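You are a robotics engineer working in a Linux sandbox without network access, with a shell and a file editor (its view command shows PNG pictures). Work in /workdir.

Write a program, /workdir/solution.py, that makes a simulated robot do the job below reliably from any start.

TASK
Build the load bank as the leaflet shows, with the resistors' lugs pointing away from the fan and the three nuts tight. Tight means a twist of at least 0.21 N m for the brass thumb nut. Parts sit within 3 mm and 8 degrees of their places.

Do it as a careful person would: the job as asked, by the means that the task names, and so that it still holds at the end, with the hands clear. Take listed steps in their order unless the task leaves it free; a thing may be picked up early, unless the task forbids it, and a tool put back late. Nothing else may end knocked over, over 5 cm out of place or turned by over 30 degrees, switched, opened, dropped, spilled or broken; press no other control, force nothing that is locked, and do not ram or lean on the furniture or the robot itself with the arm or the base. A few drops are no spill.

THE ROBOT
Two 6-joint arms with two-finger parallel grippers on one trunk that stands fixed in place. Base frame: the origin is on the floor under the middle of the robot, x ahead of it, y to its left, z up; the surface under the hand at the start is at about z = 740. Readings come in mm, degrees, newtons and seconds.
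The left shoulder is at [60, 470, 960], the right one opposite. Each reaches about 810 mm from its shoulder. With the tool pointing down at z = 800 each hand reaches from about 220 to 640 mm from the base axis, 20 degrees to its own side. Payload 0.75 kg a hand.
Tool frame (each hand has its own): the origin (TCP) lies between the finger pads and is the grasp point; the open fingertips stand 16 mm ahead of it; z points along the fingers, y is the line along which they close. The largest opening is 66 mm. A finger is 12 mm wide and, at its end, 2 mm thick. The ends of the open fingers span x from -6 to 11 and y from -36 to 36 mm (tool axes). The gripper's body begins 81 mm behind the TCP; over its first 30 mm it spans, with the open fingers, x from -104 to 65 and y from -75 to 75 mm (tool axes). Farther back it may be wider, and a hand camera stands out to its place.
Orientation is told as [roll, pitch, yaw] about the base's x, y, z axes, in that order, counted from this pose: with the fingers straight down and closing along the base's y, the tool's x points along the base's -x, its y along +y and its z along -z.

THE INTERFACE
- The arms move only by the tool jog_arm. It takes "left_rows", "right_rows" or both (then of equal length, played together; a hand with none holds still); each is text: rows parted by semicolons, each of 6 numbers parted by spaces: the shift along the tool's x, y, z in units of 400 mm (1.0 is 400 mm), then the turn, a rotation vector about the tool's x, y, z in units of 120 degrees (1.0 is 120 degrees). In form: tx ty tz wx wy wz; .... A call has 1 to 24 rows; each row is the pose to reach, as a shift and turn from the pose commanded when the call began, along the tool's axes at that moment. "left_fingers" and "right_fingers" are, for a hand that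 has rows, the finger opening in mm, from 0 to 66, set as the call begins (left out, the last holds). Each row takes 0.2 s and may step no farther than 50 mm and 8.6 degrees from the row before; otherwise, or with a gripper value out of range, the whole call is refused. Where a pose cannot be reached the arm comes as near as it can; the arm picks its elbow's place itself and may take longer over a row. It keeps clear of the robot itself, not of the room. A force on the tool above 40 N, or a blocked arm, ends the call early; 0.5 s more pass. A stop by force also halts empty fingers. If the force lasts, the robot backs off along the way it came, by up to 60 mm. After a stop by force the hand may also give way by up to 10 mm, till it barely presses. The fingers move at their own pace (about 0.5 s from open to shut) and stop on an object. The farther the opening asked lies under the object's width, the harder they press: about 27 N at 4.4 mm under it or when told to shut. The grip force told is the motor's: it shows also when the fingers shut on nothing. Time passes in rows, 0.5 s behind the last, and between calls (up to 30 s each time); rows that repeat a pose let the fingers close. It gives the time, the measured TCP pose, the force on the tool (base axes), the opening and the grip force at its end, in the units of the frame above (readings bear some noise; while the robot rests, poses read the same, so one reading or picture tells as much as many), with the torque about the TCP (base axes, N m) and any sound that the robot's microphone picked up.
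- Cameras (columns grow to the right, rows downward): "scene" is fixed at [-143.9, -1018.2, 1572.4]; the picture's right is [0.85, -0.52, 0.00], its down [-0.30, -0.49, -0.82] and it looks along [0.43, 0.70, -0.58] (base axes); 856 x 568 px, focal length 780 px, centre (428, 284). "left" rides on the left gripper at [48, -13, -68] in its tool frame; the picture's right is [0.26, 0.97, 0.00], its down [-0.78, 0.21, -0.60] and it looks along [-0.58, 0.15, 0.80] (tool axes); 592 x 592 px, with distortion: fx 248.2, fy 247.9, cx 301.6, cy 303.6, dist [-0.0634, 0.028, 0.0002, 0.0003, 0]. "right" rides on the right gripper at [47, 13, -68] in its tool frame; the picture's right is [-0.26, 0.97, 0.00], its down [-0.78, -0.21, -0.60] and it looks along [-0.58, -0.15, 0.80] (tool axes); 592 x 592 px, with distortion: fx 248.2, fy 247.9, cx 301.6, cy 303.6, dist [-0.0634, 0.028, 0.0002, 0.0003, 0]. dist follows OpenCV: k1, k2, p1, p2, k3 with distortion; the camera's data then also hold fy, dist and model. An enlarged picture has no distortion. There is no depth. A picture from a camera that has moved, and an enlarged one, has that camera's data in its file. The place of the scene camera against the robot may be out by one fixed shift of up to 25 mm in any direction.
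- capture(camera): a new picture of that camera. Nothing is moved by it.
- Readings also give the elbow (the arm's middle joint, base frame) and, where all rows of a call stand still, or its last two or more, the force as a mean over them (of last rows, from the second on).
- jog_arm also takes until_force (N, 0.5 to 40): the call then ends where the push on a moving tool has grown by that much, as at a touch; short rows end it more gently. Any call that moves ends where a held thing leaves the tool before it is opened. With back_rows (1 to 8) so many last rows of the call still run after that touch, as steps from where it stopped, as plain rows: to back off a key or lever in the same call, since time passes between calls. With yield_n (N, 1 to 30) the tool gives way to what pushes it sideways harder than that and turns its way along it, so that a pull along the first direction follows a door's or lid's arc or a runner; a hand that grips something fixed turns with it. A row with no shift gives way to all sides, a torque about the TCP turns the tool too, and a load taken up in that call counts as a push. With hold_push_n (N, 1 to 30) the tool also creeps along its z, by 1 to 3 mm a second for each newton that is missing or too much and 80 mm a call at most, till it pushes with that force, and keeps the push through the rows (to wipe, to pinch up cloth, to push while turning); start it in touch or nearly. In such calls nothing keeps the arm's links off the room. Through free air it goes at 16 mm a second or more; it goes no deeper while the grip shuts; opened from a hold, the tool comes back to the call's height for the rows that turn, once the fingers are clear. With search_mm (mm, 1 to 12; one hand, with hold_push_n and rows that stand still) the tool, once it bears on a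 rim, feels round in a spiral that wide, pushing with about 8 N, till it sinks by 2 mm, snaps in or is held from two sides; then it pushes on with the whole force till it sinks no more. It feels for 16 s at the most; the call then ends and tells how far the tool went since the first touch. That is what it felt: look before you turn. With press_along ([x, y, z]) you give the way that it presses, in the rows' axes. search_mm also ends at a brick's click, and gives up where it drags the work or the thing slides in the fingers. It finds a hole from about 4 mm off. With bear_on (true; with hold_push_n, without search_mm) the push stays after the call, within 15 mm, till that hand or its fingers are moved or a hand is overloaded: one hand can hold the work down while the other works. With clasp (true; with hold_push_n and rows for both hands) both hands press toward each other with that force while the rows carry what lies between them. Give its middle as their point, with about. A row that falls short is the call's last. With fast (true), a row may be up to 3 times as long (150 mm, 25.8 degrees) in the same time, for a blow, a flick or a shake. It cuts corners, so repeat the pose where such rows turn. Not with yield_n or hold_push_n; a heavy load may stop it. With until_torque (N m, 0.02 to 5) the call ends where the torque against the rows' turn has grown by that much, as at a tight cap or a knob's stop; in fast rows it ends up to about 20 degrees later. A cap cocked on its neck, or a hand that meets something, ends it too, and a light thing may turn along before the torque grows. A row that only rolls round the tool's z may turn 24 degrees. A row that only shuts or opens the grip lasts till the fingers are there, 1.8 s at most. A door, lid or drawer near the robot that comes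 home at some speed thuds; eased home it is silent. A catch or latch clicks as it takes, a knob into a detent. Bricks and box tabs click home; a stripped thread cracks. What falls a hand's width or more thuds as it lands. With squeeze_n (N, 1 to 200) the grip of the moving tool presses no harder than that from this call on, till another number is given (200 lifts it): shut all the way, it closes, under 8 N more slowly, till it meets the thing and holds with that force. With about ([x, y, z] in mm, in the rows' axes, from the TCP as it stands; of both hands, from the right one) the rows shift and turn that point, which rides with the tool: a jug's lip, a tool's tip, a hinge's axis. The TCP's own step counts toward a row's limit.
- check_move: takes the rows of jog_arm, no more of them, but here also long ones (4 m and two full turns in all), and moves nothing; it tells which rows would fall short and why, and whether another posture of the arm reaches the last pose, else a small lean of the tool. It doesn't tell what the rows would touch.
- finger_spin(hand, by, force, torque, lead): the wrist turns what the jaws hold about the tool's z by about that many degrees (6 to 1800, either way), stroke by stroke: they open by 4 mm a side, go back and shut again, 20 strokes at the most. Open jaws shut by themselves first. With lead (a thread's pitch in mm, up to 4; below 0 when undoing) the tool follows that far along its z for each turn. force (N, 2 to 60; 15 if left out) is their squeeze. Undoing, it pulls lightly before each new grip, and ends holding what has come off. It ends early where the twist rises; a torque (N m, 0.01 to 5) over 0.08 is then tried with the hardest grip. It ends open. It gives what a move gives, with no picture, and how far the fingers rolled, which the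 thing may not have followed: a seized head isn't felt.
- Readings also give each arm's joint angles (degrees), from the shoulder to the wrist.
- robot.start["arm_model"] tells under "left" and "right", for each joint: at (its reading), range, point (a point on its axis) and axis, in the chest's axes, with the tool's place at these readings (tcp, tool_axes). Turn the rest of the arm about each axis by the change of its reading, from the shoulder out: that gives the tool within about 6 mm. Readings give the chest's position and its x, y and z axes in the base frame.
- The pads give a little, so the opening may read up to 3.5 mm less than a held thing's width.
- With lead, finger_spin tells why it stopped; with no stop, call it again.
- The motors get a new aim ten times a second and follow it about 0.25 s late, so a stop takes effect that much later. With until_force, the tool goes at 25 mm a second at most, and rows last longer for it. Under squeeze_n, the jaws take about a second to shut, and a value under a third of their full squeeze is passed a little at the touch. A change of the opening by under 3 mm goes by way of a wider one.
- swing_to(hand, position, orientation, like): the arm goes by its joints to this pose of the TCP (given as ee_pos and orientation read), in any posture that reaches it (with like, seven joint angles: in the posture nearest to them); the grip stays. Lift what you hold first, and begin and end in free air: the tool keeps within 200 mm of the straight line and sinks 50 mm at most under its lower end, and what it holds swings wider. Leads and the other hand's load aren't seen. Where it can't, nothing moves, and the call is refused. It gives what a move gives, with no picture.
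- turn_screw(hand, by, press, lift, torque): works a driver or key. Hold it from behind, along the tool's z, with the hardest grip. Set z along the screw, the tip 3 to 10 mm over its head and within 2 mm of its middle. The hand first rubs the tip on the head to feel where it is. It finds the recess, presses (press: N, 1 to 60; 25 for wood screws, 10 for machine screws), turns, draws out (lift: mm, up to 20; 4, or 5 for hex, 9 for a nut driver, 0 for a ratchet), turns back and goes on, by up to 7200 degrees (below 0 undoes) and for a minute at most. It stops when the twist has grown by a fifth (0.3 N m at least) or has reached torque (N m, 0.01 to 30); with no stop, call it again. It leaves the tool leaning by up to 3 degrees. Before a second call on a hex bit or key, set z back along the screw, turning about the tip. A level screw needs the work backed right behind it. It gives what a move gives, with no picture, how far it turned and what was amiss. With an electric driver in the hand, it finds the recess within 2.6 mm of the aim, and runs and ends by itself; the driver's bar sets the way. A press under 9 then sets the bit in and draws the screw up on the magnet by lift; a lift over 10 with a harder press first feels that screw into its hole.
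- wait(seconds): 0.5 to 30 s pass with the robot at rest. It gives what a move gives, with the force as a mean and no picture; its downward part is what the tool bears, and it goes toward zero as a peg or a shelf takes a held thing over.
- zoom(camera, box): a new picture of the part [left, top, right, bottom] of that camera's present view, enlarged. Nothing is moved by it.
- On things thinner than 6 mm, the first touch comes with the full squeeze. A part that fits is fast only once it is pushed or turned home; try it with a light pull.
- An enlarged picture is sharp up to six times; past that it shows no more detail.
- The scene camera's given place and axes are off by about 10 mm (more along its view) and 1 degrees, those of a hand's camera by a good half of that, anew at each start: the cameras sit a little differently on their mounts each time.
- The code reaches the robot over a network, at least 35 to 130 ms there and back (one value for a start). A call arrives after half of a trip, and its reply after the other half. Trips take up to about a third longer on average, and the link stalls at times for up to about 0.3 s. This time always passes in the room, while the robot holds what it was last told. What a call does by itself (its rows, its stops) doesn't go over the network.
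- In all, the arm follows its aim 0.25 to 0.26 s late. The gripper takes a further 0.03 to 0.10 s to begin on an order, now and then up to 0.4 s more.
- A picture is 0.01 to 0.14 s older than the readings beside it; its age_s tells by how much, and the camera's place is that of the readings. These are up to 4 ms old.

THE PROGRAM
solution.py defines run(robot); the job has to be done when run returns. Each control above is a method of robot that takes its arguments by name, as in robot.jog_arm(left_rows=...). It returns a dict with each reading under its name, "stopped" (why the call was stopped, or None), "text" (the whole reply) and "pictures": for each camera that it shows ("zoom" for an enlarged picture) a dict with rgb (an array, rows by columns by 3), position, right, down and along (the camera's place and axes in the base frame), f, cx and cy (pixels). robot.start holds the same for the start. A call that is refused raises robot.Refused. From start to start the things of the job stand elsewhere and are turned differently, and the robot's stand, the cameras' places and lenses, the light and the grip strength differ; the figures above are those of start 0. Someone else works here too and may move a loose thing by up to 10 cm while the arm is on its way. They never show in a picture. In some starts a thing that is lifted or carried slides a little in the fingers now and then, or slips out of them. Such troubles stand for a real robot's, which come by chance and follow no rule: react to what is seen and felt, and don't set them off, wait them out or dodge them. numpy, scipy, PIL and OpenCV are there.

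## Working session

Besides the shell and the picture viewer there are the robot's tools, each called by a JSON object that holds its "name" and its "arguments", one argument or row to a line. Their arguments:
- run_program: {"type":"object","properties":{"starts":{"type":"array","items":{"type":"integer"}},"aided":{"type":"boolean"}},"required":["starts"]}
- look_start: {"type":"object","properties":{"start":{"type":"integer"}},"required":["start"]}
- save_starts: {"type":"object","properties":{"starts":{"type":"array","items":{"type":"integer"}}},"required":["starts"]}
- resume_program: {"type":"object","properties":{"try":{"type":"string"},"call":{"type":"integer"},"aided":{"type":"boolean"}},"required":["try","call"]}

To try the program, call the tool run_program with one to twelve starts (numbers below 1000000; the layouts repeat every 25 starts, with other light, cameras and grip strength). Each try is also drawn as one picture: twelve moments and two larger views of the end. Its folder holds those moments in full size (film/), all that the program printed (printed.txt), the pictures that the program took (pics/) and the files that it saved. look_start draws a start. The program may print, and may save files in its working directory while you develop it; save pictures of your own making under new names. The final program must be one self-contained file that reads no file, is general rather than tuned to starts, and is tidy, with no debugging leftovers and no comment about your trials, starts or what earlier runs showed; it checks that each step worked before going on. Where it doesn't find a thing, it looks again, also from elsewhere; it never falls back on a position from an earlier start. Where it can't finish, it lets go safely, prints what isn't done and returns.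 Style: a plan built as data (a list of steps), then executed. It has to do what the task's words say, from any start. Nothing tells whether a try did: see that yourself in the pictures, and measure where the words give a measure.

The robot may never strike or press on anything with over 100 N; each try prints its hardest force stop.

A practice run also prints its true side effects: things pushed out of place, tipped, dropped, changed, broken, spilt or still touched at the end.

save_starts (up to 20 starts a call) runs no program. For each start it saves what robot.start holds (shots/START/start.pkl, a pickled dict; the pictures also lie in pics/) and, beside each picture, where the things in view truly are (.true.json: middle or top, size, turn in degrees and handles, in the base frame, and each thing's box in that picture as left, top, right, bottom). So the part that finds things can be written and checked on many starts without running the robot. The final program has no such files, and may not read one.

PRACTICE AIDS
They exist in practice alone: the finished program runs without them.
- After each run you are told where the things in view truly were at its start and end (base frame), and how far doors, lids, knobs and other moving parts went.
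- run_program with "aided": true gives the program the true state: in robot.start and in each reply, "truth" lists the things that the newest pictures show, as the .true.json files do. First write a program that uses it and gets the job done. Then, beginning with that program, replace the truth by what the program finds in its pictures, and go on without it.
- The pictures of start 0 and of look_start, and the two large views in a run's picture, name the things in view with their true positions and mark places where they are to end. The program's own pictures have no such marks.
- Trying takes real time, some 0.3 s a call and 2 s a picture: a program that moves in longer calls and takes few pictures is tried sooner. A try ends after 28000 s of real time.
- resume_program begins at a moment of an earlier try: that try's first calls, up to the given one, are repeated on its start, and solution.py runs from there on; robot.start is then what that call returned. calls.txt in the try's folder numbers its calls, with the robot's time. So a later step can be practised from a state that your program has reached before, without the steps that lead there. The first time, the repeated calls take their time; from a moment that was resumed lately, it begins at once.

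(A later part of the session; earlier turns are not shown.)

```bash
cd /workdir && cat src/40_arm.py
```

```text
# ======================================================================================
# The arms. Their joints are soft and stick, and their readings are some millimetres and
# degrees off; both are learnt as the work goes on.
# ======================================================================================

SHOULDER = {"left": np.array([60.0, 470, 960]), "right": np.array([60.0, -470, 960])}
UPPER_ARM, FOREARM, HAND = np.array([60.0, 0, 300]), 300.0, 199.7
JOINT_LOW = np.array([-170, -98, 22, -130, 9, -170])
JOINT_HIGH = np.array([170, 68, 160, 130, 122, 170])
EASY = np.array([10, 8, 12, 10, 16, 25])
STRETCHED = 46.0  # with the elbow straighter than this the arm is unsteady, and its friction reads as a bump


def links(name, q):
    """The frames of the six joints and of the tool, in the robot's base frame."""
    q = np.moveaxis(np.asarray(q, float), -1, 0)
    steps = [shift(SHOULDER[name]) @ turn(Z, q[0]), turn(Y, q[1]),
             shift(UPPER_ARM) @ turn(Y, q[2] - 90), shift(FOREARM * X) @ turn(X, q[3]),
             turn(Y, q[4]), turn(X, q[5]), shift(HAND * X) @ turn(Y, 90)]
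    return list(itertools.accumulate(steps, np.matmul))


def jacobian(name, q):
    """The tool's twist for one degree of each joint."""
    *frames, tool = links(name, q)
    axes = np.stack([F[..., :3, k] for F, k in zip(frames, (2, 1, 1, 0, 1, 0))], -1)
    levers = np.stack([place(tool) - place(F) for F in frames], -1)
    return np.concatenate([np.radians(np.cross(axes, levers, axis=-2)), axes], -2)


def joint_angles(name, T):
    """Inverse kinematics, with the elbow up. Past its reach the arm is told as straight."""
    wrist = place(T) - HAND * T[..., :3, 2] - SHOULDER[name]
    span, upper = norm(wrist, axis=-1), norm(UPPER_ARM)
    crank = np.degrees(np.arctan2(UPPER_ARM[0], UPPER_ARM[2]))
    raised = np.clip((upper ** 2 + span ** 2 - FOREARM ** 2) / (2 * upper * span), -1, 1)
    bent = np.clip((span ** 2 - upper ** 2 - FOREARM ** 2) / (2 * upper * FOREARM), -1, 1)
    waist = heading(wrist)
    shoulder = angle_between(wrist, Z) - np.degrees(np.arccos(raised)) - crank
    elbow = np.degrees(np.arccos(bent)) + crank
    w, p = np.radians(waist), np.radians(shoulder + elbow - 90)
    across = np.stack([-np.sin(w), np.cos(w), 0 * w], -1)
    along = np.stack([np.cos(w) * np.cos(p), np.sin(w) * np.cos(p), -np.sin(p)], -1)
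    x, y, z = (T[..., :3, k] for k in range(3))
    wrist = [np.arctan2(dot(across, z), dot(np.cross(across, along), z)),
             np.arccos(np.clip(dot(along, z), -1, 1)), np.arctan2(dot(along, y), -dot(along, x))]
    return np.stack([waist, shoulder, elbow, *np.degrees(wrist)], -1)


def strain(q):
    """How awkward a posture is: nought well inside the joints' ranges, infinite outside."""
    room = np.minimum(q - JOINT_LOW, JOINT_HIGH - q)
    return np.where(room.min(-1) < 0, np.inf, (np.maximum(1 - room / EASY, 0) ** 2).sum(-1)
                    + np.square(q[..., 3] / 110) + 0.45 * np.square(np.maximum(STRETCHED + 14 - q[..., 2], 0) / 14))


def camera_pose(data):
    u, _, v = np.linalg.svd(np.c_[data["right"], data["down"], data["along"]])
    T = shift(data["position"])
    T[:3, :3] = u @ v
    return T


class Deviation:
    """Kalman filter for the true tool pose in the kit frame, against the pose that is read.
    Its state: a twist of the kit's frame, six joint offsets, four sags, a twist of the tool,
    and a rest that drifts as the arm moves."""

    PRIOR = np.r_[[30, 30, 4, 0.2, 0.2, 4], [1.5, 2, 2, 2, 2, 2.5], [0.7] * 4,
                  [0.7, 0.7, 0.7, 0.3, 0.3, 0.3], [0.8, 0.8, 0.8, 0.2, 0.2, 0.2]]

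    def __init__(self, name, frame):
        self.name, self.frame, self.q = name, frame, np.zeros(6)
        self.state, self.covariance = np.zeros(len(self.PRIOR)), np.diag(self.PRIOR ** 2)

    def basis(self, q):
        """The tool's twist (robot axes) for a unit of each state."""
        J, tool = jacobian(self.name, q), links(self.name, q)[-1]
        sags = J[..., 1:5] * J[..., 2:3, 1:5] / (8, 5, 3, 3)
        return np.concatenate([carried(place(tool) - place(self.frame)), J, sags, both(tool),
                               np.broadcast_to(np.eye(6), J.shape)], -1)

    def true(self, reading):
        twist = self.basis(joint_angles(self.name, reading)) @ self.state
        return inv(self.frame) @ nudge(reading, twist)

    def joints(self, T):
        """The joint readings at which the tool truly is at T."""
        goal = self.frame @ T
        q = joint_angles(self.name, goal)
        for _ in range(3):
            q = joint_angles(self.name, nudge(goal, -self.basis(q) @ self.state))
        return q

    def drift(self, q):
        kept = np.exp(-norm((q - self.q) * (1, 1, 1, 0.5, 0.5, 0.2)) / 40)
        scale = np.r_[np.ones(len(self.state) - 6), np.full(6, kept)]
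        self.state, self.q = self.state * scale, q
        self.covariance = (self.covariance * np.outer(scale, scale)
                           + np.diag((1 - scale ** 2) * self.PRIOR ** 2))

    def effect(self):
        """How the kit seems to shift in the hand's camera for a unit of each state."""
        lever = place(self.frame) - place(links(self.name, self.q)[-1])
        return -both(self.frame).T @ carried(lever) @ self.basis(self.q)

    def update(self, fit):
        H = self.effect()
        self.covariance = inv(inv(self.covariance) + H.T @ fit.info @ H)
        pull = fit.info @ difference(fit.pose, np.eye(4)) + fit.pull
        self.state = self.state + self.covariance @ H.T @ pull
        self.frame, self.state[:6] = nudge(self.frame, -self.state[:6]), 0


class Stopped(Exception):
    """A move was cut short, as by a bump."""


class Slipped(Stopped):
    """What the hand held has left it."""


class Arm:
    """One arm with its hand and camera. Poses given to it and by it are true tool poses in the
    kit frame; `command` and `reading` alone are in the robot's own terms."""

    STILL = np.array([0.02, 0.03, 0.03, 0.06, 0.06, 0.1])
    SCATTER = np.array([0.09, 0.12, 0.25, 0.12, 0.15, 0.15])

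    def __init__(self, cell, name):
        self.cell, self.name = cell, name
        self.side = 1 if name == "left" else -1
        self.camera_y = -14 * self.side
        self.deviation = Deviation(name, np.eye(4))
        self.command = None
        self.mount = inv(self.reading) @ camera_pose(cell.last["pictures"][name])
        self.lens = Picture(cell.last["pictures"][name], self.mount)
        self.way = np.zeros(6)
        self.held = self.in_hand = self.held_width = self.board = None

    # ---- readings

    def read(self, key):
        return self.cell.last[f"{self.name}_{key}"]

    @property
    def reading(self):
        T = shift(self.read("ee_pos"))
        T[:3, :3] = Rotation.from_euler("xyz", self.read("orientation"), degrees=True).as_matrix()
        return T @ DOWN

    @property
    def q(self):
        return joint_angles(self.name, self.reading)

    @property
    def width(self):
        return self.read("width")

    @property
    def pose(self):
        return self.deviation.true(self.reading)

    @property
    def twist(self):
        """The torque against a clockwise roll, with the roll joint's friction in it."""
        return -np.dot(self.read("wrist_torque"), self.reading[:3, 2])

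    def joints(self, T):
        return self.deviation.joints(T)

    # ---- motion

    def friction(self, q):
        """Middle and half width of the band by which each joint's command leads its reading."""
        lever = np.abs(jacobian(self.name, q)[2])
        return (np.array([0, -0.163 * lever[1], -0.07 * lever[2], 0, -0.03 * lever[4], 0]),
                np.array([0.15, 0.46 + 0.083 * lever[1], 0.36, 0.23, 0.27, 0.2]))

    def jog(self, commands, fingers=None):
        """Plays command poses, one a row."""
        rows = []
        for T in commands:
            before = rows[-1] if rows else self.commanded()
            step = difference(T, before)
            n = int(max(norm(step[:3]) / 48, norm(step[3:]) / 8.3)) + 1
            rows += list(between(before, T, np.arange(1, n + 1) / n))
        options = {} if fingers is None else {f"{self.name}_fingers": float(np.clip(fingers, 0, OPEN))}
        size = -(-len(rows) // -(-len(rows) // 24))
        for i in range(0, len(rows), size):
            part = inv(self.command) @ np.array(rows[i:i + size])
            numbers = np.c_[place(part) / 400, rotvec(part) / 120]
            text = "; ".join(" ".join(f"{x:.6f}" for x in row) for row in numbers)
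            self.arrive(rows[i:i + size][-1], self.cell.call("jog_arm", **{f"{self.name}_rows": text}, **options))

    def ask_swing(self, q):
        """Asks for a move straight by the joints. Gives the reply, or None if it is refused."""
        T = links(self.name, q)[-1]
        angles = Rotation.from_matrix((T @ DOWN)[:3, :3]).as_euler("xyz", degrees=True)
        try:
            return self.cell.call("swing_to", hand=self.name, position=place(T).tolist(),
                                  orientation=angles.tolist(), like=np.insert(q, 2, 0).tolist())
        except self.cell.robot.Refused:
            return None

    def swing(self, q):
        """Gives the joints new commands. That is steadier than rows, which shake a little."""
        reply = self.ask_swing(q)
        if reply is None:
            self.jog([links(self.name, q)[-1]])
        else:
            self.arrive(links(self.name, q)[-1], reply)

    def arrive(self, command, reply):
        """Takes note of how a move ended."""
        self.deviation.drift(self.q)
        self.command = command
        if reply["stopped"]:
            for arm in self.cell.arms:
                arm.command = None
        if self.held is not None and self.width < self.held_width - 9:
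            raise Slipped(f"the {self.held.kind.name} slipped out of the fingers")
        if reply["stopped"]:
            raise Stopped(reply["stopped"])

    def commanded(self):
        """The pose that the arm was last told. A stop changes it, so then it is told anew."""
        if self.command is None:
            q = self.q + self.friction(self.q)[0]
            reply = self.ask_swing(q)
            self.command = self.reading if reply is None or reply["stopped"] else links(self.name, q)[-1]
            self.way = np.zeros(6)
        return self.command

    def roll(self, angle):
        """Turns the hand clockwise by its last joint alone."""
        self.swing(joint_angles(self.name, self.commanded()) + angle * np.eye(6)[5])

    def follow(self, path, **options):
        """Takes the joints along a path, leading each by its friction."""
        self.commanded()
        commands, before = [], self.q
        for q in path:
            self.way = np.clip(self.way + (q - before) / self.STILL / 2, -1, 1)
            middle, half = self.friction(q)
            commands.append(links(self.name, q + middle + half * self.way)[-1])
            before = q
        self.jog(commands, **options)
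        self.cell.note("follow", self, goal=path[-1], way=self.way.copy())

    def lengths(self, path):
        """How long each stretch of a joint path is, with turns counted like millimetres."""
        steps = np.diff(path, axis=0)
        twists = np.einsum("nij,nj->ni", jacobian(self.name, path[:-1] + steps / 2), steps)
        return np.max([norm(twists[:, :3], axis=1), 4.2 * norm(twists[:, 3:], axis=1),
                       6 * np.abs(steps[:, :3]).max(1)], 0) + 1e-6

    def spaced(self, corners, step, ease=False):
        """Points along a joint path, about a step (mm) apart."""
        gone = np.r_[0, np.cumsum(self.lengths(corners))]
        n = int(gone[-1] / step) + 1
        marks = gone[-1] * (eased(n) if ease else np.linspace(0, 1, n + 1))
        return np.stack([np.interp(marks, gone, joint) for joint in corners.T], 1)

    def sweep(self, q, **options):
        """Goes to the joint angles on the straight way between them."""
        self.follow(self.spaced(np.array([self.q, q]), 32, ease=True), **options)

    def line(self, T, step=10.0, **options):
        """Takes the tool straight to T, by up to step (mm) a row."""
        twist = difference(T, self.pose)
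        n = int(max(norm(twist[:3]), 3 * norm(twist[3:])) / step) + 1
        self.follow(self.joints(between(self.pose, T, eased(n))), **options)

    def settle(self, T, slack, point=GRIP, tries=6):
        """Trims the tool onto T until a point that it carries is within the slack (a twist, in
        kit axes). Each trim is left to the joints that are likely to do it best."""
        extra = np.zeros(6)
        for attempt in range(tries + 1):
            q, pose = self.q, self.pose
            scale = carried(pose[:3, :3] @ point) / np.array(slack)[:, None]
            error = scale @ difference(T, pose)
            if np.abs(error).max() < 1 or attempt == tries:
                break
            J = scale @ both(self.deviation.frame).T @ jacobian(self.name, q)
            options = []
            for used in itertools.product((0, 1), repeat=6):
                A = J * used
                step = np.linalg.solve(A.T @ A + 1e-3 * np.eye(6), A.T @ error)
                options.append((norm(error - A @ step) ** 2 + norm(A * self.SCATTER) ** 2 + 9 * (sum(used) == 0),
                                tuple(step)))
            step = np.array(min(options)[1])
            self.trim(step, extra)
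            stuck = (self.q - q) * np.sign(step) < 0.3 * np.abs(step)
            extra = np.where(stuck, extra + 0.07, 0)
        return np.abs(error).max()

    def trim(self, step=np.zeros(6), extra=0.0):
        """Moves some joints by a little, while the others rest in the middle of their band."""
        q = self.q
        middle, half = self.friction(q)
        self.way = np.sign(step)
        self.swing(q + middle + self.way * (half + extra) + step)
        self.cell.note("trim", self, before=q, step=step, extra=extra)

    def plunge(self, depth):
        """A short way down by the one or two joints that do it most nearly straight."""
        J = both(self.deviation.frame).T @ jacobian(self.name, self.q)
        weights = np.array([1, 1, 1, 0.5, 0.5, 0.5])
        options = []
        for used in ([1], [1, 4], [1, 2], [1, 2, 4]):
            step = np.zeros(6)
            step[used] = np.linalg.lstsq(J[:, used] * weights[:, None], -depth * np.eye(6)[2], rcond=None)[0]
            miss = (J @ step * weights)[[0, 1, 3, 4]]
            options.append((norm(miss) ** 2 + norm((J * self.SCATTER)[:2, used]) ** 2, tuple(step)))
        before = self.pose
        self.trim(np.array(min(options)[1]))
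        self.cell.note("plunge", self, moved=difference(self.pose, before))

    def fingers(self, width, rows=2):
        self.jog([self.commanded()] * rows, fingers=width)

    # ---- pictures

    def picture(self, box=None):
        if box is None:
            data = self.cell.call("capture", camera=self.name)["pictures"][self.name]
        else:
            data = self.cell.call("zoom", camera=self.name, box=[int(b) for b in box])["pictures"]["zoom"]
        self.cell.note("picture", self, data=data)
        return self.aimed(Picture(data, self.mount))

    def close_up(self, points, margin):
        """An enlarged picture that holds the points and a margin (mm), or None if it cannot."""
        self.lens.pose = self.pose @ self.mount
        u = self.lens.project(points)
        rim = margin * self.lens.scale(points.mean(0))
        low, high = np.maximum(u.min(0) - rim, 0), np.minimum(u.max(0) + rim, self.lens.size - 1)
        if (high - low).min() < 12:
            return None
        half = np.clip((high - low).max() / 2, 45, self.lens.size.min() / 2 - 1)
        middle = np.clip((low + high) / 2, half, self.lens.size - 1 - half)
        return self.picture(np.r_[middle - half, middle + half])

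    def aimed(self, picture, subject=None):
        """Gives the newest picture its camera's pose, and what may hide its subject."""
        pose = self.pose
        if self.held is not None:
            self.held.pose = pose @ self.in_hand
        picture.pose = pose @ self.mount
        picture.blockers = [(fingers(self.width), pose, 1.5)] + [
            (thing.shape, thing.pose, 1.5 if thing.step or thing is self.held else 4)
            for thing in self.cell.things if thing is not subject]
        if subject is not None:
            picture.blockers.append((RODS_ALONE, UPRIGHT, 0.7))
        return picture

    def register(self, picture, shape=KIT, rough=False):
        """Learns from the kit in the picture where the tool truly is. Tells whether it could.
        Given the base alone, it allows for that having slid a little on the board."""
        self.deviation.drift(self.q)
        if shape is BASE:
            self.deviation.covariance[[0, 1, 5], [0, 1, 5]] += np.square([1.2, 1.2, 0.3])
        self.aimed(picture)
        H = self.deviation.effect()
        prior = inv(H @ self.deviation.covariance @ H.T)
        home = np.eye(4)
        trials = [(home, ROUGH[-1:]), (home, ROUGH[-4:])]
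        if rough:
            trials += [(shift(x, y, 0) @ turn(Z, yaw), ROUGH) for yaw in (0, -4, 4)
                       for y in (0, -25, 25, -50, 50) for x in (0, -25, 25)]
        fit = Fit(home)
        for start, reaches in trials:
            if fit.quality < 0.82:
                other = fit_shape([(picture, shape)], start, home, prior, reaches + FINE)
                fit = max(fit, other, key=lambda f: f.quality)
        self.cell.note("register", self, quality=fit.quality, count=fit.count, fit=fit.pose)
        if fit.quality < 0.62 or fit.count < (24 if fit.quality < 0.85 else 14):
            return False
        self.deviation.update(fit)
        self.aimed(picture)
        return True

    def calibrate_camera(self):
        """Finds where the camera sits against the fingers, from their outlines."""
        views = []
        for width in (18, 42, OPEN):
            self.fingers(width)
            picture = self.picture((130, 160, 470, 500))
            picture.pose, picture.blockers = self.mount, []
            views.append((picture, fingers(self.width)))
        best = Fit(np.eye(4))
        for picture, shape in views[::-1]:
            ahead = [shift(self.mount[:3, 2] * d) for d in np.arange(-12, 12.1, 1.5)]
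            for _, T in scan(picture, shape, ahead, 15, 0.7, self.mount[:3, :2].T)[:2]:
                fit = fit_shape(views, T, np.eye(4), information(6, 6, 6, 0.7, 0.7, 0.7))
                best = max(best, fit, key=lambda f: f.quality)
        if best.quality > 0.5:
            self.mount = inv(best.pose) @ self.mount
        return best.quality


def eased(n):
    """Fractions of a way that begins and ends gently, in about n steps."""
    steps = np.minimum(np.minimum(np.arange(1, n + 3), np.arange(n + 2, 0, -1)), 2.5) if n > 1 else np.ones(1)
    return np.cumsum(steps) / steps.sum()
```

```bash
cd /workdir && cat src/50_plan.py src/60_steps.py src/70_cell.py
```

```text
# ======================================================================================
# Planning: which hand takes a part how, and whether it has to be set down on the way.
# ======================================================================================

def gap(shape, T, other, U):
    """Distance between two shapes in their poses, as far as it is under 30 mm."""
    least = 30.0
    for a, b, M in ((shape, other, inv(T) @ U), (other, shape, inv(U) @ T)):
        points = apply(M, b.points)
        points = points[np.all((points > a.low - least) & (points < a.high + least), 1)]
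        if len(points):
            least = min(least, a.distance(points).min())
    return least


class Space:
    """What stands in the way of an arm, leaving out some things."""

    def __init__(self, things, without=()):
        self.solids = [(BASE, UPRIGHT), (PEGS, UPRIGHT)] + [
            (thing.shape, thing.pose) for thing in things if thing not in without]

    def around(self, shape, T, skip=0):
        middle = apply(T, shape.middle)
        return min([gap(shape, T, other, U) for other, U in self.solids[skip:]
                    if norm(apply(U, other.middle) - middle) < shape.radius + other.radius + 30] + [30])

    def room(self, arm, T, width, q):
        """Clearance of the hand and forearm; the fingertips may come nearer to the ground."""
        hand = hand_shape(round(width), arm.camera_y)
        forearm = inv(arm.deviation.frame) @ links(arm.name, q)[3]
        ground = ROOM.distance(np.r_[apply(T, hand.corners), apply(forearm, FOREARM_SHAPE.corners)])
        return min(self.around(hand, T), self.around(FOREARM_SHAPE, forearm), 2 + 4 * ground.min())


def lean_of(T):
    return angle_between(T[..., :3, 2], -Z)


class Station:
    """A pose in which a part is taken or left, and how high the hand goes straight up from it."""

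    def __init__(self, pose, rise=45.0, cost=0.0, margin=16, seat=False):
        self.pose, self.rise, self.cost, self.margin, self.seat = pose, rise, cost, margin, seat


class Leg:
    """One carry: an arm takes a thing with one of its kind's grasps and brings it to a station."""

    def __init__(self, arm, thing, grasp, station, opening, cost):
        self.arm, self.thing, self.station, self.opening, self.cost = arm, thing, station, opening, cost
        self.index, self.grasp, self.width = grasp, thing.kind.grasps[grasp], thing.kind.widths[grasp]


class Planner:
    """Finds the cheapest chain of carries that brings a thing to one of the goal stations."""

    CARRY = 2.5

    def __init__(self, arms, things, thing, failures=()):
        self.arms, self.thing, self.kind, self.failures = list(arms), thing, thing.kind, failures
        self.space = Space(things, [thing])

    def estimate(self, stations):
        """Costs by station, arm and grasp, as far as reach and posture tell them, and a key
        for each station and grasp that is the same where the hand's way is the same."""
        poses, rises = np.array([s.pose for s in stations]), np.array([s.rise for s in stations])
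        down = -np.einsum("si,gi->sg", poses[:, 2, :3], self.kind.grasps[:, :3, 2])
        skew = np.abs(np.einsum("si,gi->sg", poses[:, 2, :3], self.kind.grasps[:, :3, 1]))
        s, g = np.nonzero((down > np.cos(np.radians(68))) & (skew < 0.2) & self.kind.usable)
        tools = poses[s] @ self.kind.grasps[g]
        marks = np.c_[place(tools), 50 * tools[:, :3, 0], 50 * tools[:, :3, 2], rises[s], self.kind.widths[g]]
        _, some, key = np.unique((marks + 0.13).round() @ np.sqrt(np.arange(2, 13) ** 2 + 1),
                                 return_index=True, return_inverse=True)
        keys = np.full(down.shape, -1)
        keys[s, g] = key
        common = (np.square(lean_of(tools) / 55) + 4 * skew[s, g] + self.kind.costs[g] / 2
                  + np.array([station.cost for station in stations])[s])
        for failed in self.failures:
            apart = norm(place(tools) - place(failed), axis=1) + 0.7 * norm(rotvec(tools @ inv(failed)), axis=1)
            common += 1.5 * np.exp(-np.square(apart / 25))
        ends = tools[some], shift(np.outer(rises[s][some], Z)) @ tools[some]
        costs = np.full((len(stations), len(self.arms), len(self.kind.grasps)), np.inf, np.float32)
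        for a, arm in enumerate(self.arms):
            low, high = (strain(joint_angles(arm.name, arm.deviation.frame @ T)) for T in ends)
            costs[s, a, g] = common + np.maximum(low, high)[key]
        return costs, keys

    def surcharge(self, station, arm, g):
        """What a closer look adds to the estimate (infinite where the hand has no room), and
        how far the fingers may open there."""
        heights = np.linspace(0, station.rise, int(station.rise / 16) + 2)
        tools = shift(np.outer(heights, Z)) @ station.pose @ self.kind.grasps[g]
        qs = arm.joints(tools)
        best = np.inf, OPEN
        for margin in sorted({station.margin, 8}, reverse=True):
            opening, room = min(OPEN, self.kind.widths[g] + margin), 30 * np.isfinite(strain(qs)).all()
            for T, q in zip(tools, qs):
                room = min(room, self.space.room(arm, T, opening, q)) if room > 2 else room
            if room > 2 and best[0] > 0.4:
                cost = 0.4 * (margin < station.margin) + 1.2 * step_up(-room, -10, -2) ** 2
                best = min(best, (cost, opening))
        return best

    def solve(self, goals, stops=(), limit=np.inf):
        """The first leg of the best chain that costs less than the limit, or None."""
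        stations = [Station(self.thing.pose, self.thing.rise), *goals, *stops]
        (costs, keys), openings = self.estimate(stations), {}
        for _ in range(2500):
            total, chain = self.best_chain(costs, 1 + len(goals))
            if total >= limit:
                break
            fresh = [(s, a, g) for s, a, g in chain if (keys[s, g], a) not in openings]
            if not fresh:
                (_, a, g), (s, _, _) = chain[:2]
                return Leg(self.arms[a], self.thing, g, stations[s], openings[keys[0, g], a], total)
            for s, a, g in fresh:
                if (keys[s, g], a) not in openings:
                    extra, openings[keys[s, g], a] = self.surcharge(stations[s], self.arms[a], g)
                    costs[:, a][keys == keys[s, g]] += extra
                    if np.isinf(extra):
                        break
        return None

    def best_chain(self, costs, first):
        """Cost and nodes (station, arm, grasp) of the best chain with up to two stops."""
        flat = costs.reshape(len(costs), -1)
        goals, stops = flat[1:first], flat[first:]
        to_go = [goals.min(0)]
        at_stop = []
        for _ in range(2 if len(stops) else 0):
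            at_stop.append((stops + to_go[-1]).min(1) + self.CARRY)
            to_go.append((stops + at_stop[-1][:, None]).min(0))
        totals = flat[0] + np.array(to_go)
        level, hold = np.unravel_index(np.argmin(totals), totals.shape)
        total, nodes = totals[level, hold], [(0, hold)]
        for k in reversed(range(level)):
            stop = np.argmin(stops[:, hold] + at_stop[k])
            nodes.append((first + stop, hold))
            hold = np.argmin(stops[stop] + to_go[k])
            nodes.append((first + stop, hold))
        nodes.append((1 + np.argmin(goals[:, hold]), hold))
        return total, [(s, *divmod(hold, costs.shape[2])) for s, hold in nodes]

    def free_spots(self, count):
        """Open places on the board, well apart, the roomiest and most central first."""
        grid = plan_grid((-150, 101), (-340, 341), 0, 15).reshape(-1, 3)
        solid = np.concatenate([apply(T, shape.points) for shape, T in self.space.solids])
        need = self.kind.shape.radius * (self.kind.name == "tie bar") + 30
        distance = np.array([(norm(solid[:, :2] - p[:2], axis=1) - 0.2 * solid[:, 2]).min() for p in grid])
        middle = place(inv(self.arms[0].deviation.frame) @ shift(360, 0, 750))
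        worth = np.minimum(distance - min(need, 50), 25) - norm(grid - middle, axis=1) / 12
        spots = []
        for k in np.argsort(-worth):
            if distance[k] > 24 and all(norm(grid[k] - p) > 75 for p in spots):
                spots.append(grid[k])
        return spots[:count]

    def stops(self, rests, count):
        """Stations at which the thing can be set down to be taken anew."""
        found = []
        for spot, rest, yaw in itertools.product(self.free_spots(count), rests, range(0, 360, 30)):
            pose = shift(spot) @ turn(Z, yaw) @ rest
            corners = apply(pose, self.kind.shape.corners)
            room = self.space.around(self.kind.shape, pose)
            if room > 10 and corners[:, 0].min() > BOARD_X[0] - 15:
                found.append(Station(pose, cost=0.3 * (1 - room / 30) + (lean_of(rest) % 180 > 1)))
        return found

    def level_rests(self, *poses):
        """The rests that need little or no turning over from one of the poses."""
        angles = [min(angle_between(rest[2, :3], T[2, :3]) for T in poses) for rest in self.kind.rests]
        return [rest for rest, angle in zip(self.kind.rests, angles) if angle <= max(30, min(angles))]

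    def aside(self, avoid=()):
        """A carry that takes the thing out of the way, to a place well off some points."""
        stops = [stop for stop in self.stops(self.level_rests(self.thing.pose), 10)
                 if all(norm((place(stop.pose) - point)[:2]) > 110 for point in avoid)]
        return self.solve(stops) if stops else None

    def drop_off(self, leg):
        """A station at which the thing can be left as the leg's hand holds it, or None."""
        stops = self.stops(self.kind.rests, 6)
        costs = self.estimate(stops)[0][:, self.arms.index(leg.arm), leg.index] if stops else []
        return next((stops[k] for k in np.argsort(costs) if np.isfinite(costs[k])
                     and self.surcharge(stops[k], leg.arm, leg.index)[0] < 1), None)

    def plan(self, goals):
        direct = self.solve(goals)
        if direct is not None and direct.cost < self.CARRY + 1:
            return direct
        limit = np.inf if direct is None else direct.cost
        level = self.level_rests(self.thing.pose, goals[0].pose)
        return (self.solve(goals, self.stops(level, 5), limit) or direct
                or self.solve(goals, self.stops(self.kind.rests, 8)))


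# ======================================================================================
# The job, as the leaflet shows it.
# ======================================================================================

class Step:
    """A part and its seat; the turns about the upright that suit it there; the height at which
    its underside meets the rod or pocket that leads it in; how far over its seat it may be let
    go; the redness of the resistor that is meant; and whether it is then screwed tight."""

    def __init__(self, title, kind, seat, yaws, entry=ROD_TOP, drops=(0,), redness=None, tighten=False):
        self.title, self.kind, self.seat, self.yaws = title, KINDS[kind], seat, yaws
        self.entry, self.drops, self.redness, self.tighten = entry, drops, redness, tighten
        self.floor = apply(seat, self.kind.shape.corners)[:, 2].min()
        self.mouth = apply(inv(seat), np.r_[place(seat)[:2], self.floor])

    def seats(self):
        return [nudge(self.seat, (0, 0, 0, 0, 0, yaw)) for yaw in self.yaws]

    def goals(self):
        return [Station(up(drop, seat), self.entry - self.floor - drop + 14, drop / 40, 8, seat=True)
                for seat in self.seats() for drop in self.drops]

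    def miss(self, pose):
        """How far a part in a pose has its mouth beside and above its seat, and is turned."""
        off = apply(pose, self.mouth) - apply(self.seat, self.mouth)
        turned = angle_between(pose[:3, 2], self.seat[:3, 2])
        if self.yaws is not AROUND:
            turned = min(norm(rotvec(pose @ inv(seat))) for seat in self.seats())
        return norm(off[:2]), off[2], turned

    def is_met_by(self, pose):
        """Whether a part is in its seat; for a nut, on its thread."""
        beside, above, turned = self.miss(pose)
        return beside < 3 and -3.5 < above < (12 if self.tighten else 3.5) and turned < (9 if self.tighten else 5.5)


def on_rod(y, z, pose=UPRIGHT):
    return shift(ROD_X, y, z) @ pose


TUBE_FOOT = PLATE + FLANGE
BAR_FOOT = TUBE_FOOT + TUBE_HEIGHT + FLANGE
RODS = dict(zip(("left", "middle", "right"), ROD_Y))
TUBES = {"left": ("green", -1.0), "middle": ("brown", 1.0), "right": ("black", 0.05)}
STEPS = (
    [Step("fan in its pocket", "fan", shift(POCKET_X, 0, PLATE), (0, 180), entry=POCKET_TOP + 10)]
    + [Step(f"lower bush on the {rod} rod", "bush", on_rod(y, PLATE), AROUND, drops=(0, 14, 28, 42))
       for rod, y in RODS.items()]
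    + [Step(f"{colour} resistor on the {rod} rod", "resistor", on_rod(RODS[rod], TUBE_FOOT, turn(Z, 180)),
            (0,), redness=redness) for rod, (colour, redness) in TUBES.items()]
    + [Step(f"upper bush on the {rod} rod", "bush", on_rod(y, BAR_FOOT, turn(X, 180)), AROUND)
       for rod, y in RODS.items()]
    + [Step("tie bar over the rods", "tie bar", on_rod(0, BAR_FOOT), (0, 180))]
    + [Step(f"nut tight on the {rod} rod", "nut", on_rod(y, BAR_FOOT + BAR_HEIGHT), AROUND, drops=(8,),
            tighten=True) for rod, y in RODS.items()])


# ======================================================================================
# Getting about.
# ======================================================================================

def aim(arm, point, lean=0.0, yaw=0.0):
    """A tool pose at a point of the robot's frame, leaning away from the arm's shoulder."""
    away = heading(np.asarray(point) - SHOULDER[arm.name])
    return shift(point) @ turn(Z, away) @ turn(Y, -lean) @ turn(Z, yaw) @ DOWN


class Cell:
    """The robot, its two arms and what is known about the things on the bench."""

    def __init__(self, robot):
        self.robot, self.last, self.things = robot, dict(robot.start), []
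        self.arms = [Arm(self, name) for name in ("right", "left")]
        self.active, self.failures, self.looks = None, [], 0

    def call(self, control, **arguments):
        reply = getattr(self.robot, control)(**arguments)
        self.last.update(reply)
        return reply

    def note(self, kind, arm, **details):
        pass

    @staticmethod
    def rest_posture(arm):
        return joint_angles(arm.name, aim(arm, (270, 440 * arm.side, 1070)))

    def wake(self):
        """Calibrates each hand's camera and finds the kit with it."""
        for arm in self.arms:
            arm.swing(self.rest_posture(arm))
        for arm in self.arms:
            s = arm.side
            for point, lean, yaw in (((330, 250 * s, 990), -10, 40 * s), ((380, 330 * s, 1000), -15, 0)):
                arm.sweep(joint_angles(arm.name, aim(arm, point, lean, yaw)))
                if arm.calibrate_camera() > 0.7:
                    break
            for point, lean, yaw in (((400, 130 * s, 1060), -8, -20 * s), ((400, 60 * s, 1040), 0, 30 * s),
                                     ((430, 260 * s, 1080), 0, -50 * s)):
                arm.sweep(joint_angles(arm.name, aim(arm, point, lean, yaw)))
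                arm.deviation = Deviation(arm.name, np.eye(4))
                picture = arm.picture()
                frame = find_kit(picture)
                if frame is not None:
                    arm.deviation = Deviation(arm.name, frame)
                    if arm.register(picture, rough=True):
                        arm.register(picture)
                        arm.board = board_colour(picture, plan_grid(BOARD_X, BOARD_Y, 0, 5))
                        break
            else:
                raise Stuck(f"the {arm.name} hand cannot find the kit")
            self.active = arm
            self.park(arm)

    def lowest(self, arm, T, holding=True):
        """Height of the lowest point of the hand and of what it holds."""
        points = hand_shape(round(arm.width), arm.camera_y).corners
        if holding and arm.held is not None:
            points = np.r_[points, apply(arm.in_hand, arm.held.shape.corners)]
        return apply(T, points)[:, 2].min()

    def raised(self, arm, T, level):
        """Joints at which the hand is over T and clears a level; drawn in if the reach needs it."""
        bend = min(STRETCHED, arm.joints(T)[2] - 0.5)
        T = up(max(0, level - self.lowest(arm, T)), T)
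        inward = unit((apply(inv(arm.deviation.frame), SHOULDER[arm.name]) - place(T)) * (1, 1, 0))
        qs = arm.joints(shift(np.outer(np.arange(0, 200, 2), inward)) @ T)
        return qs[np.argmax(qs[:, 2] > max(bend, JOINT_LOW[2]))]

    def route(self, arm, q, level):
        """Joint waypoints: up to the level, across, and down to q."""
        ends = arm.pose, arm.deviation.true(links(arm.name, q)[-1])
        ramps = []
        for T, end in zip(ends, (arm.q, q)):
            low = self.lowest(arm, T)
            heights = np.linspace(low, level, int((level - low) / 25) + 2)[1:] if level > low + 3 else []
            ramps.append([end] + [self.raised(arm, T, z) for z in heights])
        return np.array(ramps[0] + ramps[1][::-1])

    def route_room(self, arm, path, width):
        """The least clearance on a path, leaving out what its ends have to put up with."""
        space, rooms = Space(self.things, [arm.held]), []
        for q, T in zip(path, arm.deviation.true(links(arm.name, path)[-1])):
            room = space.room(arm, T, width, q)
            if arm.held is not None:
                room = min(room, space.around(arm.held.shape, T @ arm.in_hand))
            rooms.append(room)
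        gone = np.r_[0, np.cumsum(arm.lengths(path))]
        ends = np.minimum(rooms[0] + 0.1 * gone, rooms[-1] + 0.1 * (gone[-1] - gone))
        return np.min(np.where(np.array(rooms) < ends - 1, rooms, 30))

    def travel(self, arm, q, width=None):
        """Brings an arm to the joint angles, high enough to pass over everything."""
        if self.active not in (None, arm):
            self.park(self.active)
        self.active = arm
        far = arm.lengths(np.array([arm.q, q]))[0] > 90
        best = -np.inf, None
        for level in (0, 60)[2 * far:] + (112, 165, 205, 250):
            corners = self.route(arm, q, level)
            room = self.route_room(arm, arm.spaced(corners, 16), max(width or 0, arm.width))
            best = max(best, (room, corners), key=lambda option: option[0])
            if room > 14:
                break
        self.note("travel", arm, room=best[0], level=level)
        speed = 26 if arm.held is not None else 36
        arm.follow(arm.spaced(best[1], speed, ease=True), fingers=width)

    def look_at(self, point, distance=350, yaw=0, arms=None):
        """Brings a camera over a point, with the hand turned by about yaw. Gives its arm."""
        yaws, leans, extras = np.mgrid[-90:91:15, -25:46:5, 0:121:40].reshape(3, -1)
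        R = turn(Z, yaw + yaws) @ turn(Y, -leans) @ DOWN
        slant = angle_between(R[:, :3, :3] @ CLEAR_VIEW, -Z)
        options = []
        for arm in arms or self.arms:
            tools = shift(point) @ R @ shift(-place(arm.mount) - np.outer(distance + extras, CLEAR_VIEW))
            qs = arm.joints(tools)
            costs = (strain(qs) + np.square(slant / 30) + np.square(yaws / 50) + extras / 80
                     + 0.3 * (arm is not self.active))
            options += [(cost, arm, T, q) for cost, T, q in zip(costs, tools, qs) if np.isfinite(cost)]
        space = Space(self.things)
        for _, arm, T, q in sorted(options, key=lambda option: option[0]):
            if self.lowest(arm, T) > 110 and space.room(arm, T, OPEN, q) > 18:
                self.travel(arm, q, OPEN)
                return arm
        return None

    def park(self, arm):
        self.travel(arm, self.rest_posture(arm))
        self.active = None


class Stuck(Exception):
    """The job cannot go on."""
```

```bash
cd /workdir && cat src/75_watch.py src/80_hands.py
```

```text
# ======================================================================================
# Keeping track of the parts.
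# ======================================================================================

# Places to look at and turns of the hand: first those that cover the board, then others.
OVERVIEW = [((-75, y, 0), 0) for y in (340, 170, 0, -170, -340)]
FURTHER = ([((50, y, 0), 0) for y in (-260, -90, 90, 260)] + [((-110, 470, 0), 0), ((-110, -470, 0), 0)]
           + [((x, y, 0), yaw) for yaw in (50, -50) for x in (-130, 30) for y in (-400, -200, 0, 200, 400)])


class Watcher(Cell):
    """Finds the parts, and notices when they are no longer where they were."""

    @property
    def loose(self):
        return [thing for thing in self.things if thing.step is None]

    def lacking(self, kind=None):
        """Whether fewer parts (of a kind) are known than the kit has."""
        return any(sum(thing.kind is k for thing in self.things) < k.count
                   for k in ([kind] if kind else KINDS.values()))

    def sight(self, arm, thing, reach=14):
        """Fits a resting thing in a close picture."""
        picture = arm.close_up(thing.corners, reach)
        if picture is None:
            return Fit(thing.pose)
        arm.aimed(picture, thing)
        ray = unit(thing.middle - picture.eye)
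        guesses = [shift(d * ray) @ thing.pose for d in (0, -3, 3, -7, 7)]
        slack = 2 if abs(thing.pose[2, 2]) > 0.99 else 6
        prior = information(8, 8, 4, slack, slack, 8)
        fit = find_shape(picture, TUBE if thing.shape is RESISTOR else thing.shape, guesses, reach, prior)
        if thing.shape is RESISTOR and fit.quality > 0.4:
            fit.pose = self.with_lugs(thing, picture, fit.pose)
        self.note("sight", arm, name=thing.kind.name, quality=fit.quality, fit=fit.pose, guess=thing.pose)
        return fit

    @staticmethod
    def with_lugs(thing, picture, T):
        """A tube's pose with its lugs where the picture, or else an earlier one, has them."""
        turned, plainness = find_lugs(picture, T)
        if plainness > 0.5 or not thing.lugs:
            thing.lugs = plainness > 0.5
            return turned
        return T

    def note_tint(self, arm, thing, picture):
        red, squareness = tube_redness(picture, thing.pose)
        thing.tints.append((red - (arm.board[0] - arm.board[1]), squareness))

    def notice(self, arm, centre, radius):
        """Brings the map up to date within a radius. Gives the spots that it cannot explain."""
        self.looks += 1
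        picture = arm.picture()
        arm.register(picture)
        board = board_colour(picture, plan_grid(BOARD_X, BOARD_Y, 0, 4))
        arm.board = arm.board if board is None else board
        picture.blockers = picture.blockers[:1]
        view = PlanView(picture, arm.board)
        for thing in self.loose:
            presence = view.presence(thing)
            if presence is not None and thing.rise <= 45 and (presence < 0.55 or thing.kind.name == "bush" and not looks_like(
                    thing.kind, picture, thing.pose, arm.board)):
                self.look_again(arm, thing)
        for thing in self.things:
            view.cover(thing)
        puzzles = []
        while (spot := view.next_spot(centre, radius)) is not None and len(puzzles) < 10:
            close = arm.close_up(np.array([spot, spot + (picture.eye - spot) * 0.1]), 72)
            thing = close and identify(view, arm.aimed(close, Thing(None, None)), spot)
            self.note("spot", arm, spot=spot, name=thing and thing.kind.name, fit=thing and thing.pose)
            if thing is None:
                puzzles.append(spot)
                continue
            if thing.shape is RESISTOR:
                thing.pose = self.with_lugs(thing, close, thing.pose)
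            if self.enter(thing):
                view.cover(thing)
        for thing in self.loose:
            if thing.shape is RESISTOR:
                self.note_tint(arm, thing, arm.aimed(picture, thing))
                if not thing.lugs and norm((thing.middle - centre)[:2]) < radius and picture.shows(thing.middle[None])[0]:
                    fit = self.sight(arm, thing)
                    thing.pose = fit.pose if thing.lugs else thing.pose
        return [spot for spot in puzzles if view.seen[view.index(spot)]]

    def look_again(self, arm, thing):
        """Keeps a doubtful thing in the map only if a close picture shows it."""
        fit = self.sight(arm, thing)
        if fit.quality > thing.kind.plain - 0.05:
            thing.pose = levelled(thing.kind, grounded(thing.shape, fit.pose, place(arm.pose @ arm.mount)))
        else:
            self.things.remove(thing)

    def enter(self, thing):
        """Puts a thing into the map, in place of loose ones that would lie inside it."""
        inside = [other for other in self.things if gap(thing.shape, thing.pose, other.shape, other.pose) < -4]
        if any(other.step or other.shape.radius > 1.5 * thing.shape.radius for other in inside):
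            return False
        self.things = [other for other in self.things if other not in inside] + [thing]
        return True

    def search(self, views, enough, distance=350):
        """Looks at one place after another, and closely at what puzzles it, until enough()."""
        puzzles = []
        for point, yaw in views:
            if enough():
                return
            arm = self.look_at(np.array(point, float), distance, yaw)
            puzzles += self.notice(arm, np.array(point), 330) if arm else []
        visited = []
        for spot in puzzles:
            taken = [thing.middle for thing in self.things] + visited
            if not enough() and len(visited) < 5 and all(norm((spot - p)[:2]) > 35 for p in taken):
                visited.append(spot)
                arm = self.look_at(spot, 280)
                if arm:
                    self.notice(arm, spot, 140)

    def survey(self):
        self.search(OVERVIEW, lambda: not self.lacking() and self.looks >= len(OVERVIEW))
        self.search(FURTHER[:6], lambda: not self.lacking())

    def seek(self, kind, near=None):
        """Looks for the missing parts of a kind: where one was last, then all over."""
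        def enough():
            return not self.lacking(kind)

        if near is not None:
            self.search([(np.r_[near[:2], 0] + off, yaw) for off, yaw in (
                ((0, 0, 0), 0), ((-70, 90, 0), 25), ((-70, -90, 0), -25))], enough, 320)
        self.search(OVERVIEW, enough)
        self.search(FURTHER[:6], enough)
        self.search(FURTHER[6:], enough, 290)

    def study_resistors(self):
        """Looks from other sides at each resistor whose colour or lugs have not shown yet."""
        for off in (0, 190), (0, -190), (-150, 0), (70, 0), (60, 110), (60, -110):
            for thing in self.loose:
                known = thing.lugs and max(squareness for _, squareness in thing.tints) > 0.34
                if thing.shape is RESISTOR and thing in self.things and not known:
                    self.search([(np.r_[thing.middle[:2] + off, 0], 0)], lambda: False)


# ======================================================================================
# Taking parts and putting them in.
# ======================================================================================

class Handler(Watcher):
    """The moves of one carry."""

    def check_hold(self, arm, also=np.zeros((0, 3))):
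        """Measures how the held thing lies in the fingers, in a picture that also holds some
        points. Gives the picture, or None if the thing cannot be made out."""
        thing, tool = arm.held, arm.pose
        pose, pinch = tool @ arm.in_hand, apply(tool, GRIP)
        picture = arm.aimed(arm.close_up(np.r_[apply(pose, thing.shape.corners), also], 9), thing)
        M = both(tool).T @ carried(pinch - place(pose))
        prior = M.T @ information(3, 0.4, 3, 1.5, 8, 3) @ M
        fit = Fit(pose)
        for reach, angles in (8, (0, -4, 4, -9, 9, -16, 16)), (15, range(-48, 49, 6)):
            if fit.quality < 0.55:
                guesses = about(pinch, turn(tool[:3, 1], np.array(angles, float))) @ pose
                other = find_shape(picture, thing.shape, guesses, reach, prior, tool[:3, [0, 2]].T, tries=5)
                fit = max(fit, other, key=lambda f: f.quality)
        self.note("hold", arm, name=thing.kind.name, quality=fit.quality, fit=fit.pose, guess=pose)
        if fit.quality < 0.4:
            return None
        thing.pose = self.with_lugs(thing, picture, fit.pose) if thing.shape is RESISTOR else fit.pose
        arm.in_hand = inv(tool) @ thing.pose
        return picture

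    def take(self, leg):
        """Picks the thing up. Tells whether it is in the hand."""
        arm, thing = leg.arm, leg.thing
        planned = thing.pose @ leg.grasp
        clear = max(45, thing.corners[:, 2].max() + 12 - apply(planned, GRIP)[2], thing.rise)
        self.travel(arm, self.raised(arm, planned, self.lowest(arm, planned) + clear), leg.opening)
        arm.register(arm.picture())
        fit = self.sight(arm, thing)
        if fit.quality < 0.45:
            self.failures.append(planned)
            self.things.remove(thing)
            self.seek(thing.kind, thing.middle)
            return False
        thing.pose = fit.pose
        goal = thing.pose @ leg.grasp
        change = difference(goal, planned)
        if norm(change[:2]) > 9 or norm(change[3:]) > 12:
            return False
        self.failures.append(planned)
        above = max(22, min(clear, thing.corners[:, 2].max() + 8 - apply(goal, GRIP)[2]))
        arm.line(up(above, goal))
        arm.settle(up(above, goal), (1.3, 1.3, 4, 2, 2, 2), tries=4)
        arm.line(up(1, goal), 6)
        arm.settle(goal, (1, 1, 0.8, 1.5, 1.5, 1.5), tries=5)
        self.note("at grasp", arm, goal=goal)
        in_hand = inv(arm.pose) @ thing.pose
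        arm.fingers(0, rows=3)
        self.note("shut", arm, force=arm.read("gripper_force"))
        if not leg.width - 5 < arm.width < leg.width + 3:
            arm.fingers(leg.opening)
            arm.line(up(above, goal))
            return False
        self.failures.pop()
        arm.in_hand = shift(0, -apply(in_hand, apply(leg.grasp, GRIP))[1], 0) @ in_hand
        arm.held, arm.held_width, rise = thing, arm.width, thing.rise
        arm.line(up(rise, goal), 10 if rise <= 45 else 6)
        picture = self.check_hold(arm)
        if picture and thing.shape is RESISTOR:
            self.note_tint(arm, thing, picture)
        return True

    def descend(self, arm, tool, step=6.0):
        """Lowers the tool to a pose. Gives by how much it stays above it."""
        arm.line(tool, step)
        self.note("descend", arm, goal=tool)
        return place(arm.pose)[2] - place(tool)[2]

    def release(self, arm, rise):
        tool, width = arm.pose, arm.held_width
        arm.held.pose, arm.held = tool @ arm.in_hand, None
        arm.fingers(width + 10.5, rows=3)
        self.note("released", arm)
        arm.line(up(rise, tool))

    def set_down(self, arm, station):
        """Leaves the held thing at a station on the board."""
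        thing = arm.held
        self.travel(arm, arm.joints(up(30, station.pose @ inv(arm.in_hand))))
        arm.register(arm.picture())
        self.check_hold(arm)
        goal = station.pose @ inv(arm.in_hand)
        goal = up(max(0, 0.5 - self.lowest(arm, goal, holding=False)), goal)
        arm.line(up(8, goal))
        arm.settle(up(8, goal), (3, 3, 3, 1, 1, 3), tries=3)
        for depth in (-1.5, -5, -9):
            if self.descend(arm, up(depth, goal), 3) > 1.5:
                break
        self.release(arm, station.rise)
        thing.pose = levelled(thing.kind, up(-thing.corners[:, 2].min(), thing.pose))

    def put_away(self, leg, origin):
        """Sets down what the hand holds in an open place, or else where it came from."""
        station = Planner(self.arms, self.things, leg.thing).drop_off(leg)
        self.set_down(leg.arm, station or Station(origin))

    def can_bring(self, arm, poses):
        """Whether the held thing, as it now lies in the fingers, can be brought to the poses."""
        tools, space = np.array(poses) @ inv(arm.in_hand), Space(self.things, [arm.held])
        qs = arm.joints(tools)
        return (np.all((qs > JOINT_LOW - 3) & (qs < JOINT_HIGH + 3))
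                and min(space.room(arm, T, arm.width, q) for T, q in zip(tools, qs)) > 0.5)

    def lead_in(self, arm, step, entry, rest):
        """Brings the held part over its rod or pocket and a short way in. Tells whether it is."""
        guide = np.array([np.r_[place(entry)[:2], step.entry - 30]])
        depth = min(8.0, place(entry)[2] - place(rest)[2] + 1.5)
        for dx, dy in (0, 0), (0, 0), (0.9, 0), (-0.9, 0), (0, 0.9), (0, -0.9):
            self.travel(arm, arm.joints(up(16, entry) @ inv(arm.in_hand)))
            arm.register(arm.picture(), BASE)
            picture = self.check_hold(arm, guide)
            if picture is None or not self.can_bring(arm, [up(5, entry), rest]):
                return False
            arm.register(picture, BASE)
            goal = shift(dx, dy, 5) @ entry @ inv(arm.in_hand)
            arm.line(up(3, goal), 5)
            left = arm.settle(goal, (0.45, 0.45, 2.5, 1.2, 1.2, 1.2), apply(arm.in_hand, step.mouth), tries=14)
            self.note("lined up", arm, left=left, goal=goal)
            before = arm.in_hand
            self.check_hold(arm, guide)
            if left > 3.5 or norm(apply(arm.in_hand, step.mouth) - apply(before, step.mouth)) > 1.2:
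                continue
            arm.plunge(apply(arm.pose @ arm.in_hand, step.mouth)[2] - step.entry + depth)
            if step.tighten:
                self.catch_thread(arm, step)
            self.check_hold(arm, guide)
            beside, above, turned = step.miss(arm.held.pose)
            self.note("led in", arm, beside=beside, depth=step.entry - step.floor - above, turned=turned)
            if beside < 4 and step.floor + above < step.entry - 0.55 * depth:
                return True
            arm.line(up(18, arm.pose), 6)
        return False

    def catch_thread(self, arm, step):
        """Turns a nut a little while it bears on its rod."""
        for angles in np.linspace(-6, -48, 8), np.linspace(6, 48, 8):
            path = arm.joints(up(-1.5, about(place(step.seat), turn(Z, angles)) @ arm.pose))
            space = Space(self.things, [arm.held])
            if np.isfinite(strain(path)).all() and space.room(
                    arm, arm.deviation.true(links(arm.name, path[-1])[-1]), arm.width, path[-1]) > 3:
                return arm.follow(path)

    def lower(self, arm, step, rest):
        """Takes a part that its rod or pocket leads down to where it is to be let go."""
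        for _ in range(3):
            goal = rest @ inv(arm.in_hand)
            left = place(arm.pose)[2] - place(goal)[2]
            heights = [*np.linspace(left, 11, int(left / 40) + 2)[1:]] * bool(left > 20) + [-1.5]
            for height in heights:
                if self.descend(arm, up(height, goal), 6 if height > 0 else 3) > 7:
                    break
                if height == 11:
                    arm.settle(up(height, goal), (0.9, 0.9, 3, 1.2, 1.2, 1.5), apply(arm.in_hand, step.mouth), 4)
            self.check_hold(arm)
            if place(arm.held.pose)[2] < place(rest)[2] + 2.5:
                return
            goal = up(place(arm.held.pose)[2] - place(rest)[2] + 2.5, rest) @ inv(arm.in_hand)
            arm.settle(goal, (0.5, 0.5, 1.5, 1, 1, 1.2), apply(arm.in_hand, step.mouth), tries=6)

    def put_in(self, leg, step):
        """Builds the held part in and lets it go. Tells whether it came so far."""
        arm, rest = leg.arm, leg.station.pose
        seat = up(step.seat[2, 3] - rest[2, 3], rest)
        if not self.lead_in(arm, step, up(step.entry - step.floor, seat), rest):
            self.failures.append(rest @ leg.grasp)
            return False
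        if not step.tighten:
            self.lower(arm, step, rest)
        self.release(arm, leg.station.rise)
        leg.thing.pose = rest if step.tighten else seat
        return True

    def inspect(self, step, thing, arm=None):
        """Looks for a part at its seat, from where an arm is and then from elsewhere. Marks it
        as built in if it is; else notes where it is, or takes it out of the map."""
        expected, seen, thing.lugs = thing.pose, None, False
        for yaw in (None, 0, 45, -45)[arm is None:]:
            if yaw is not None:
                arm = self.look_at(thing.middle, 215, yaw)
                if arm is None:
                    continue
            arm.register(arm.picture(), BASE)
            fit = self.sight(arm, thing, 9)
            self.note("inspect", arm, quality=fit.quality, count=fit.count, miss=step.miss(fit.pose))
            if fit.quality > thing.kind.plain - 0.1 and fit.count > 25 and (thing.lugs or thing.shape is not RESISTOR):
                if step.is_met_by(fit.pose):
                    thing.pose, thing.step = expected, step
                    return True
                if seen is not None:
                    break
                seen = fit.pose
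        if seen is None:
            self.things.remove(thing)
        else:
            thing.pose = seen
        return False
```

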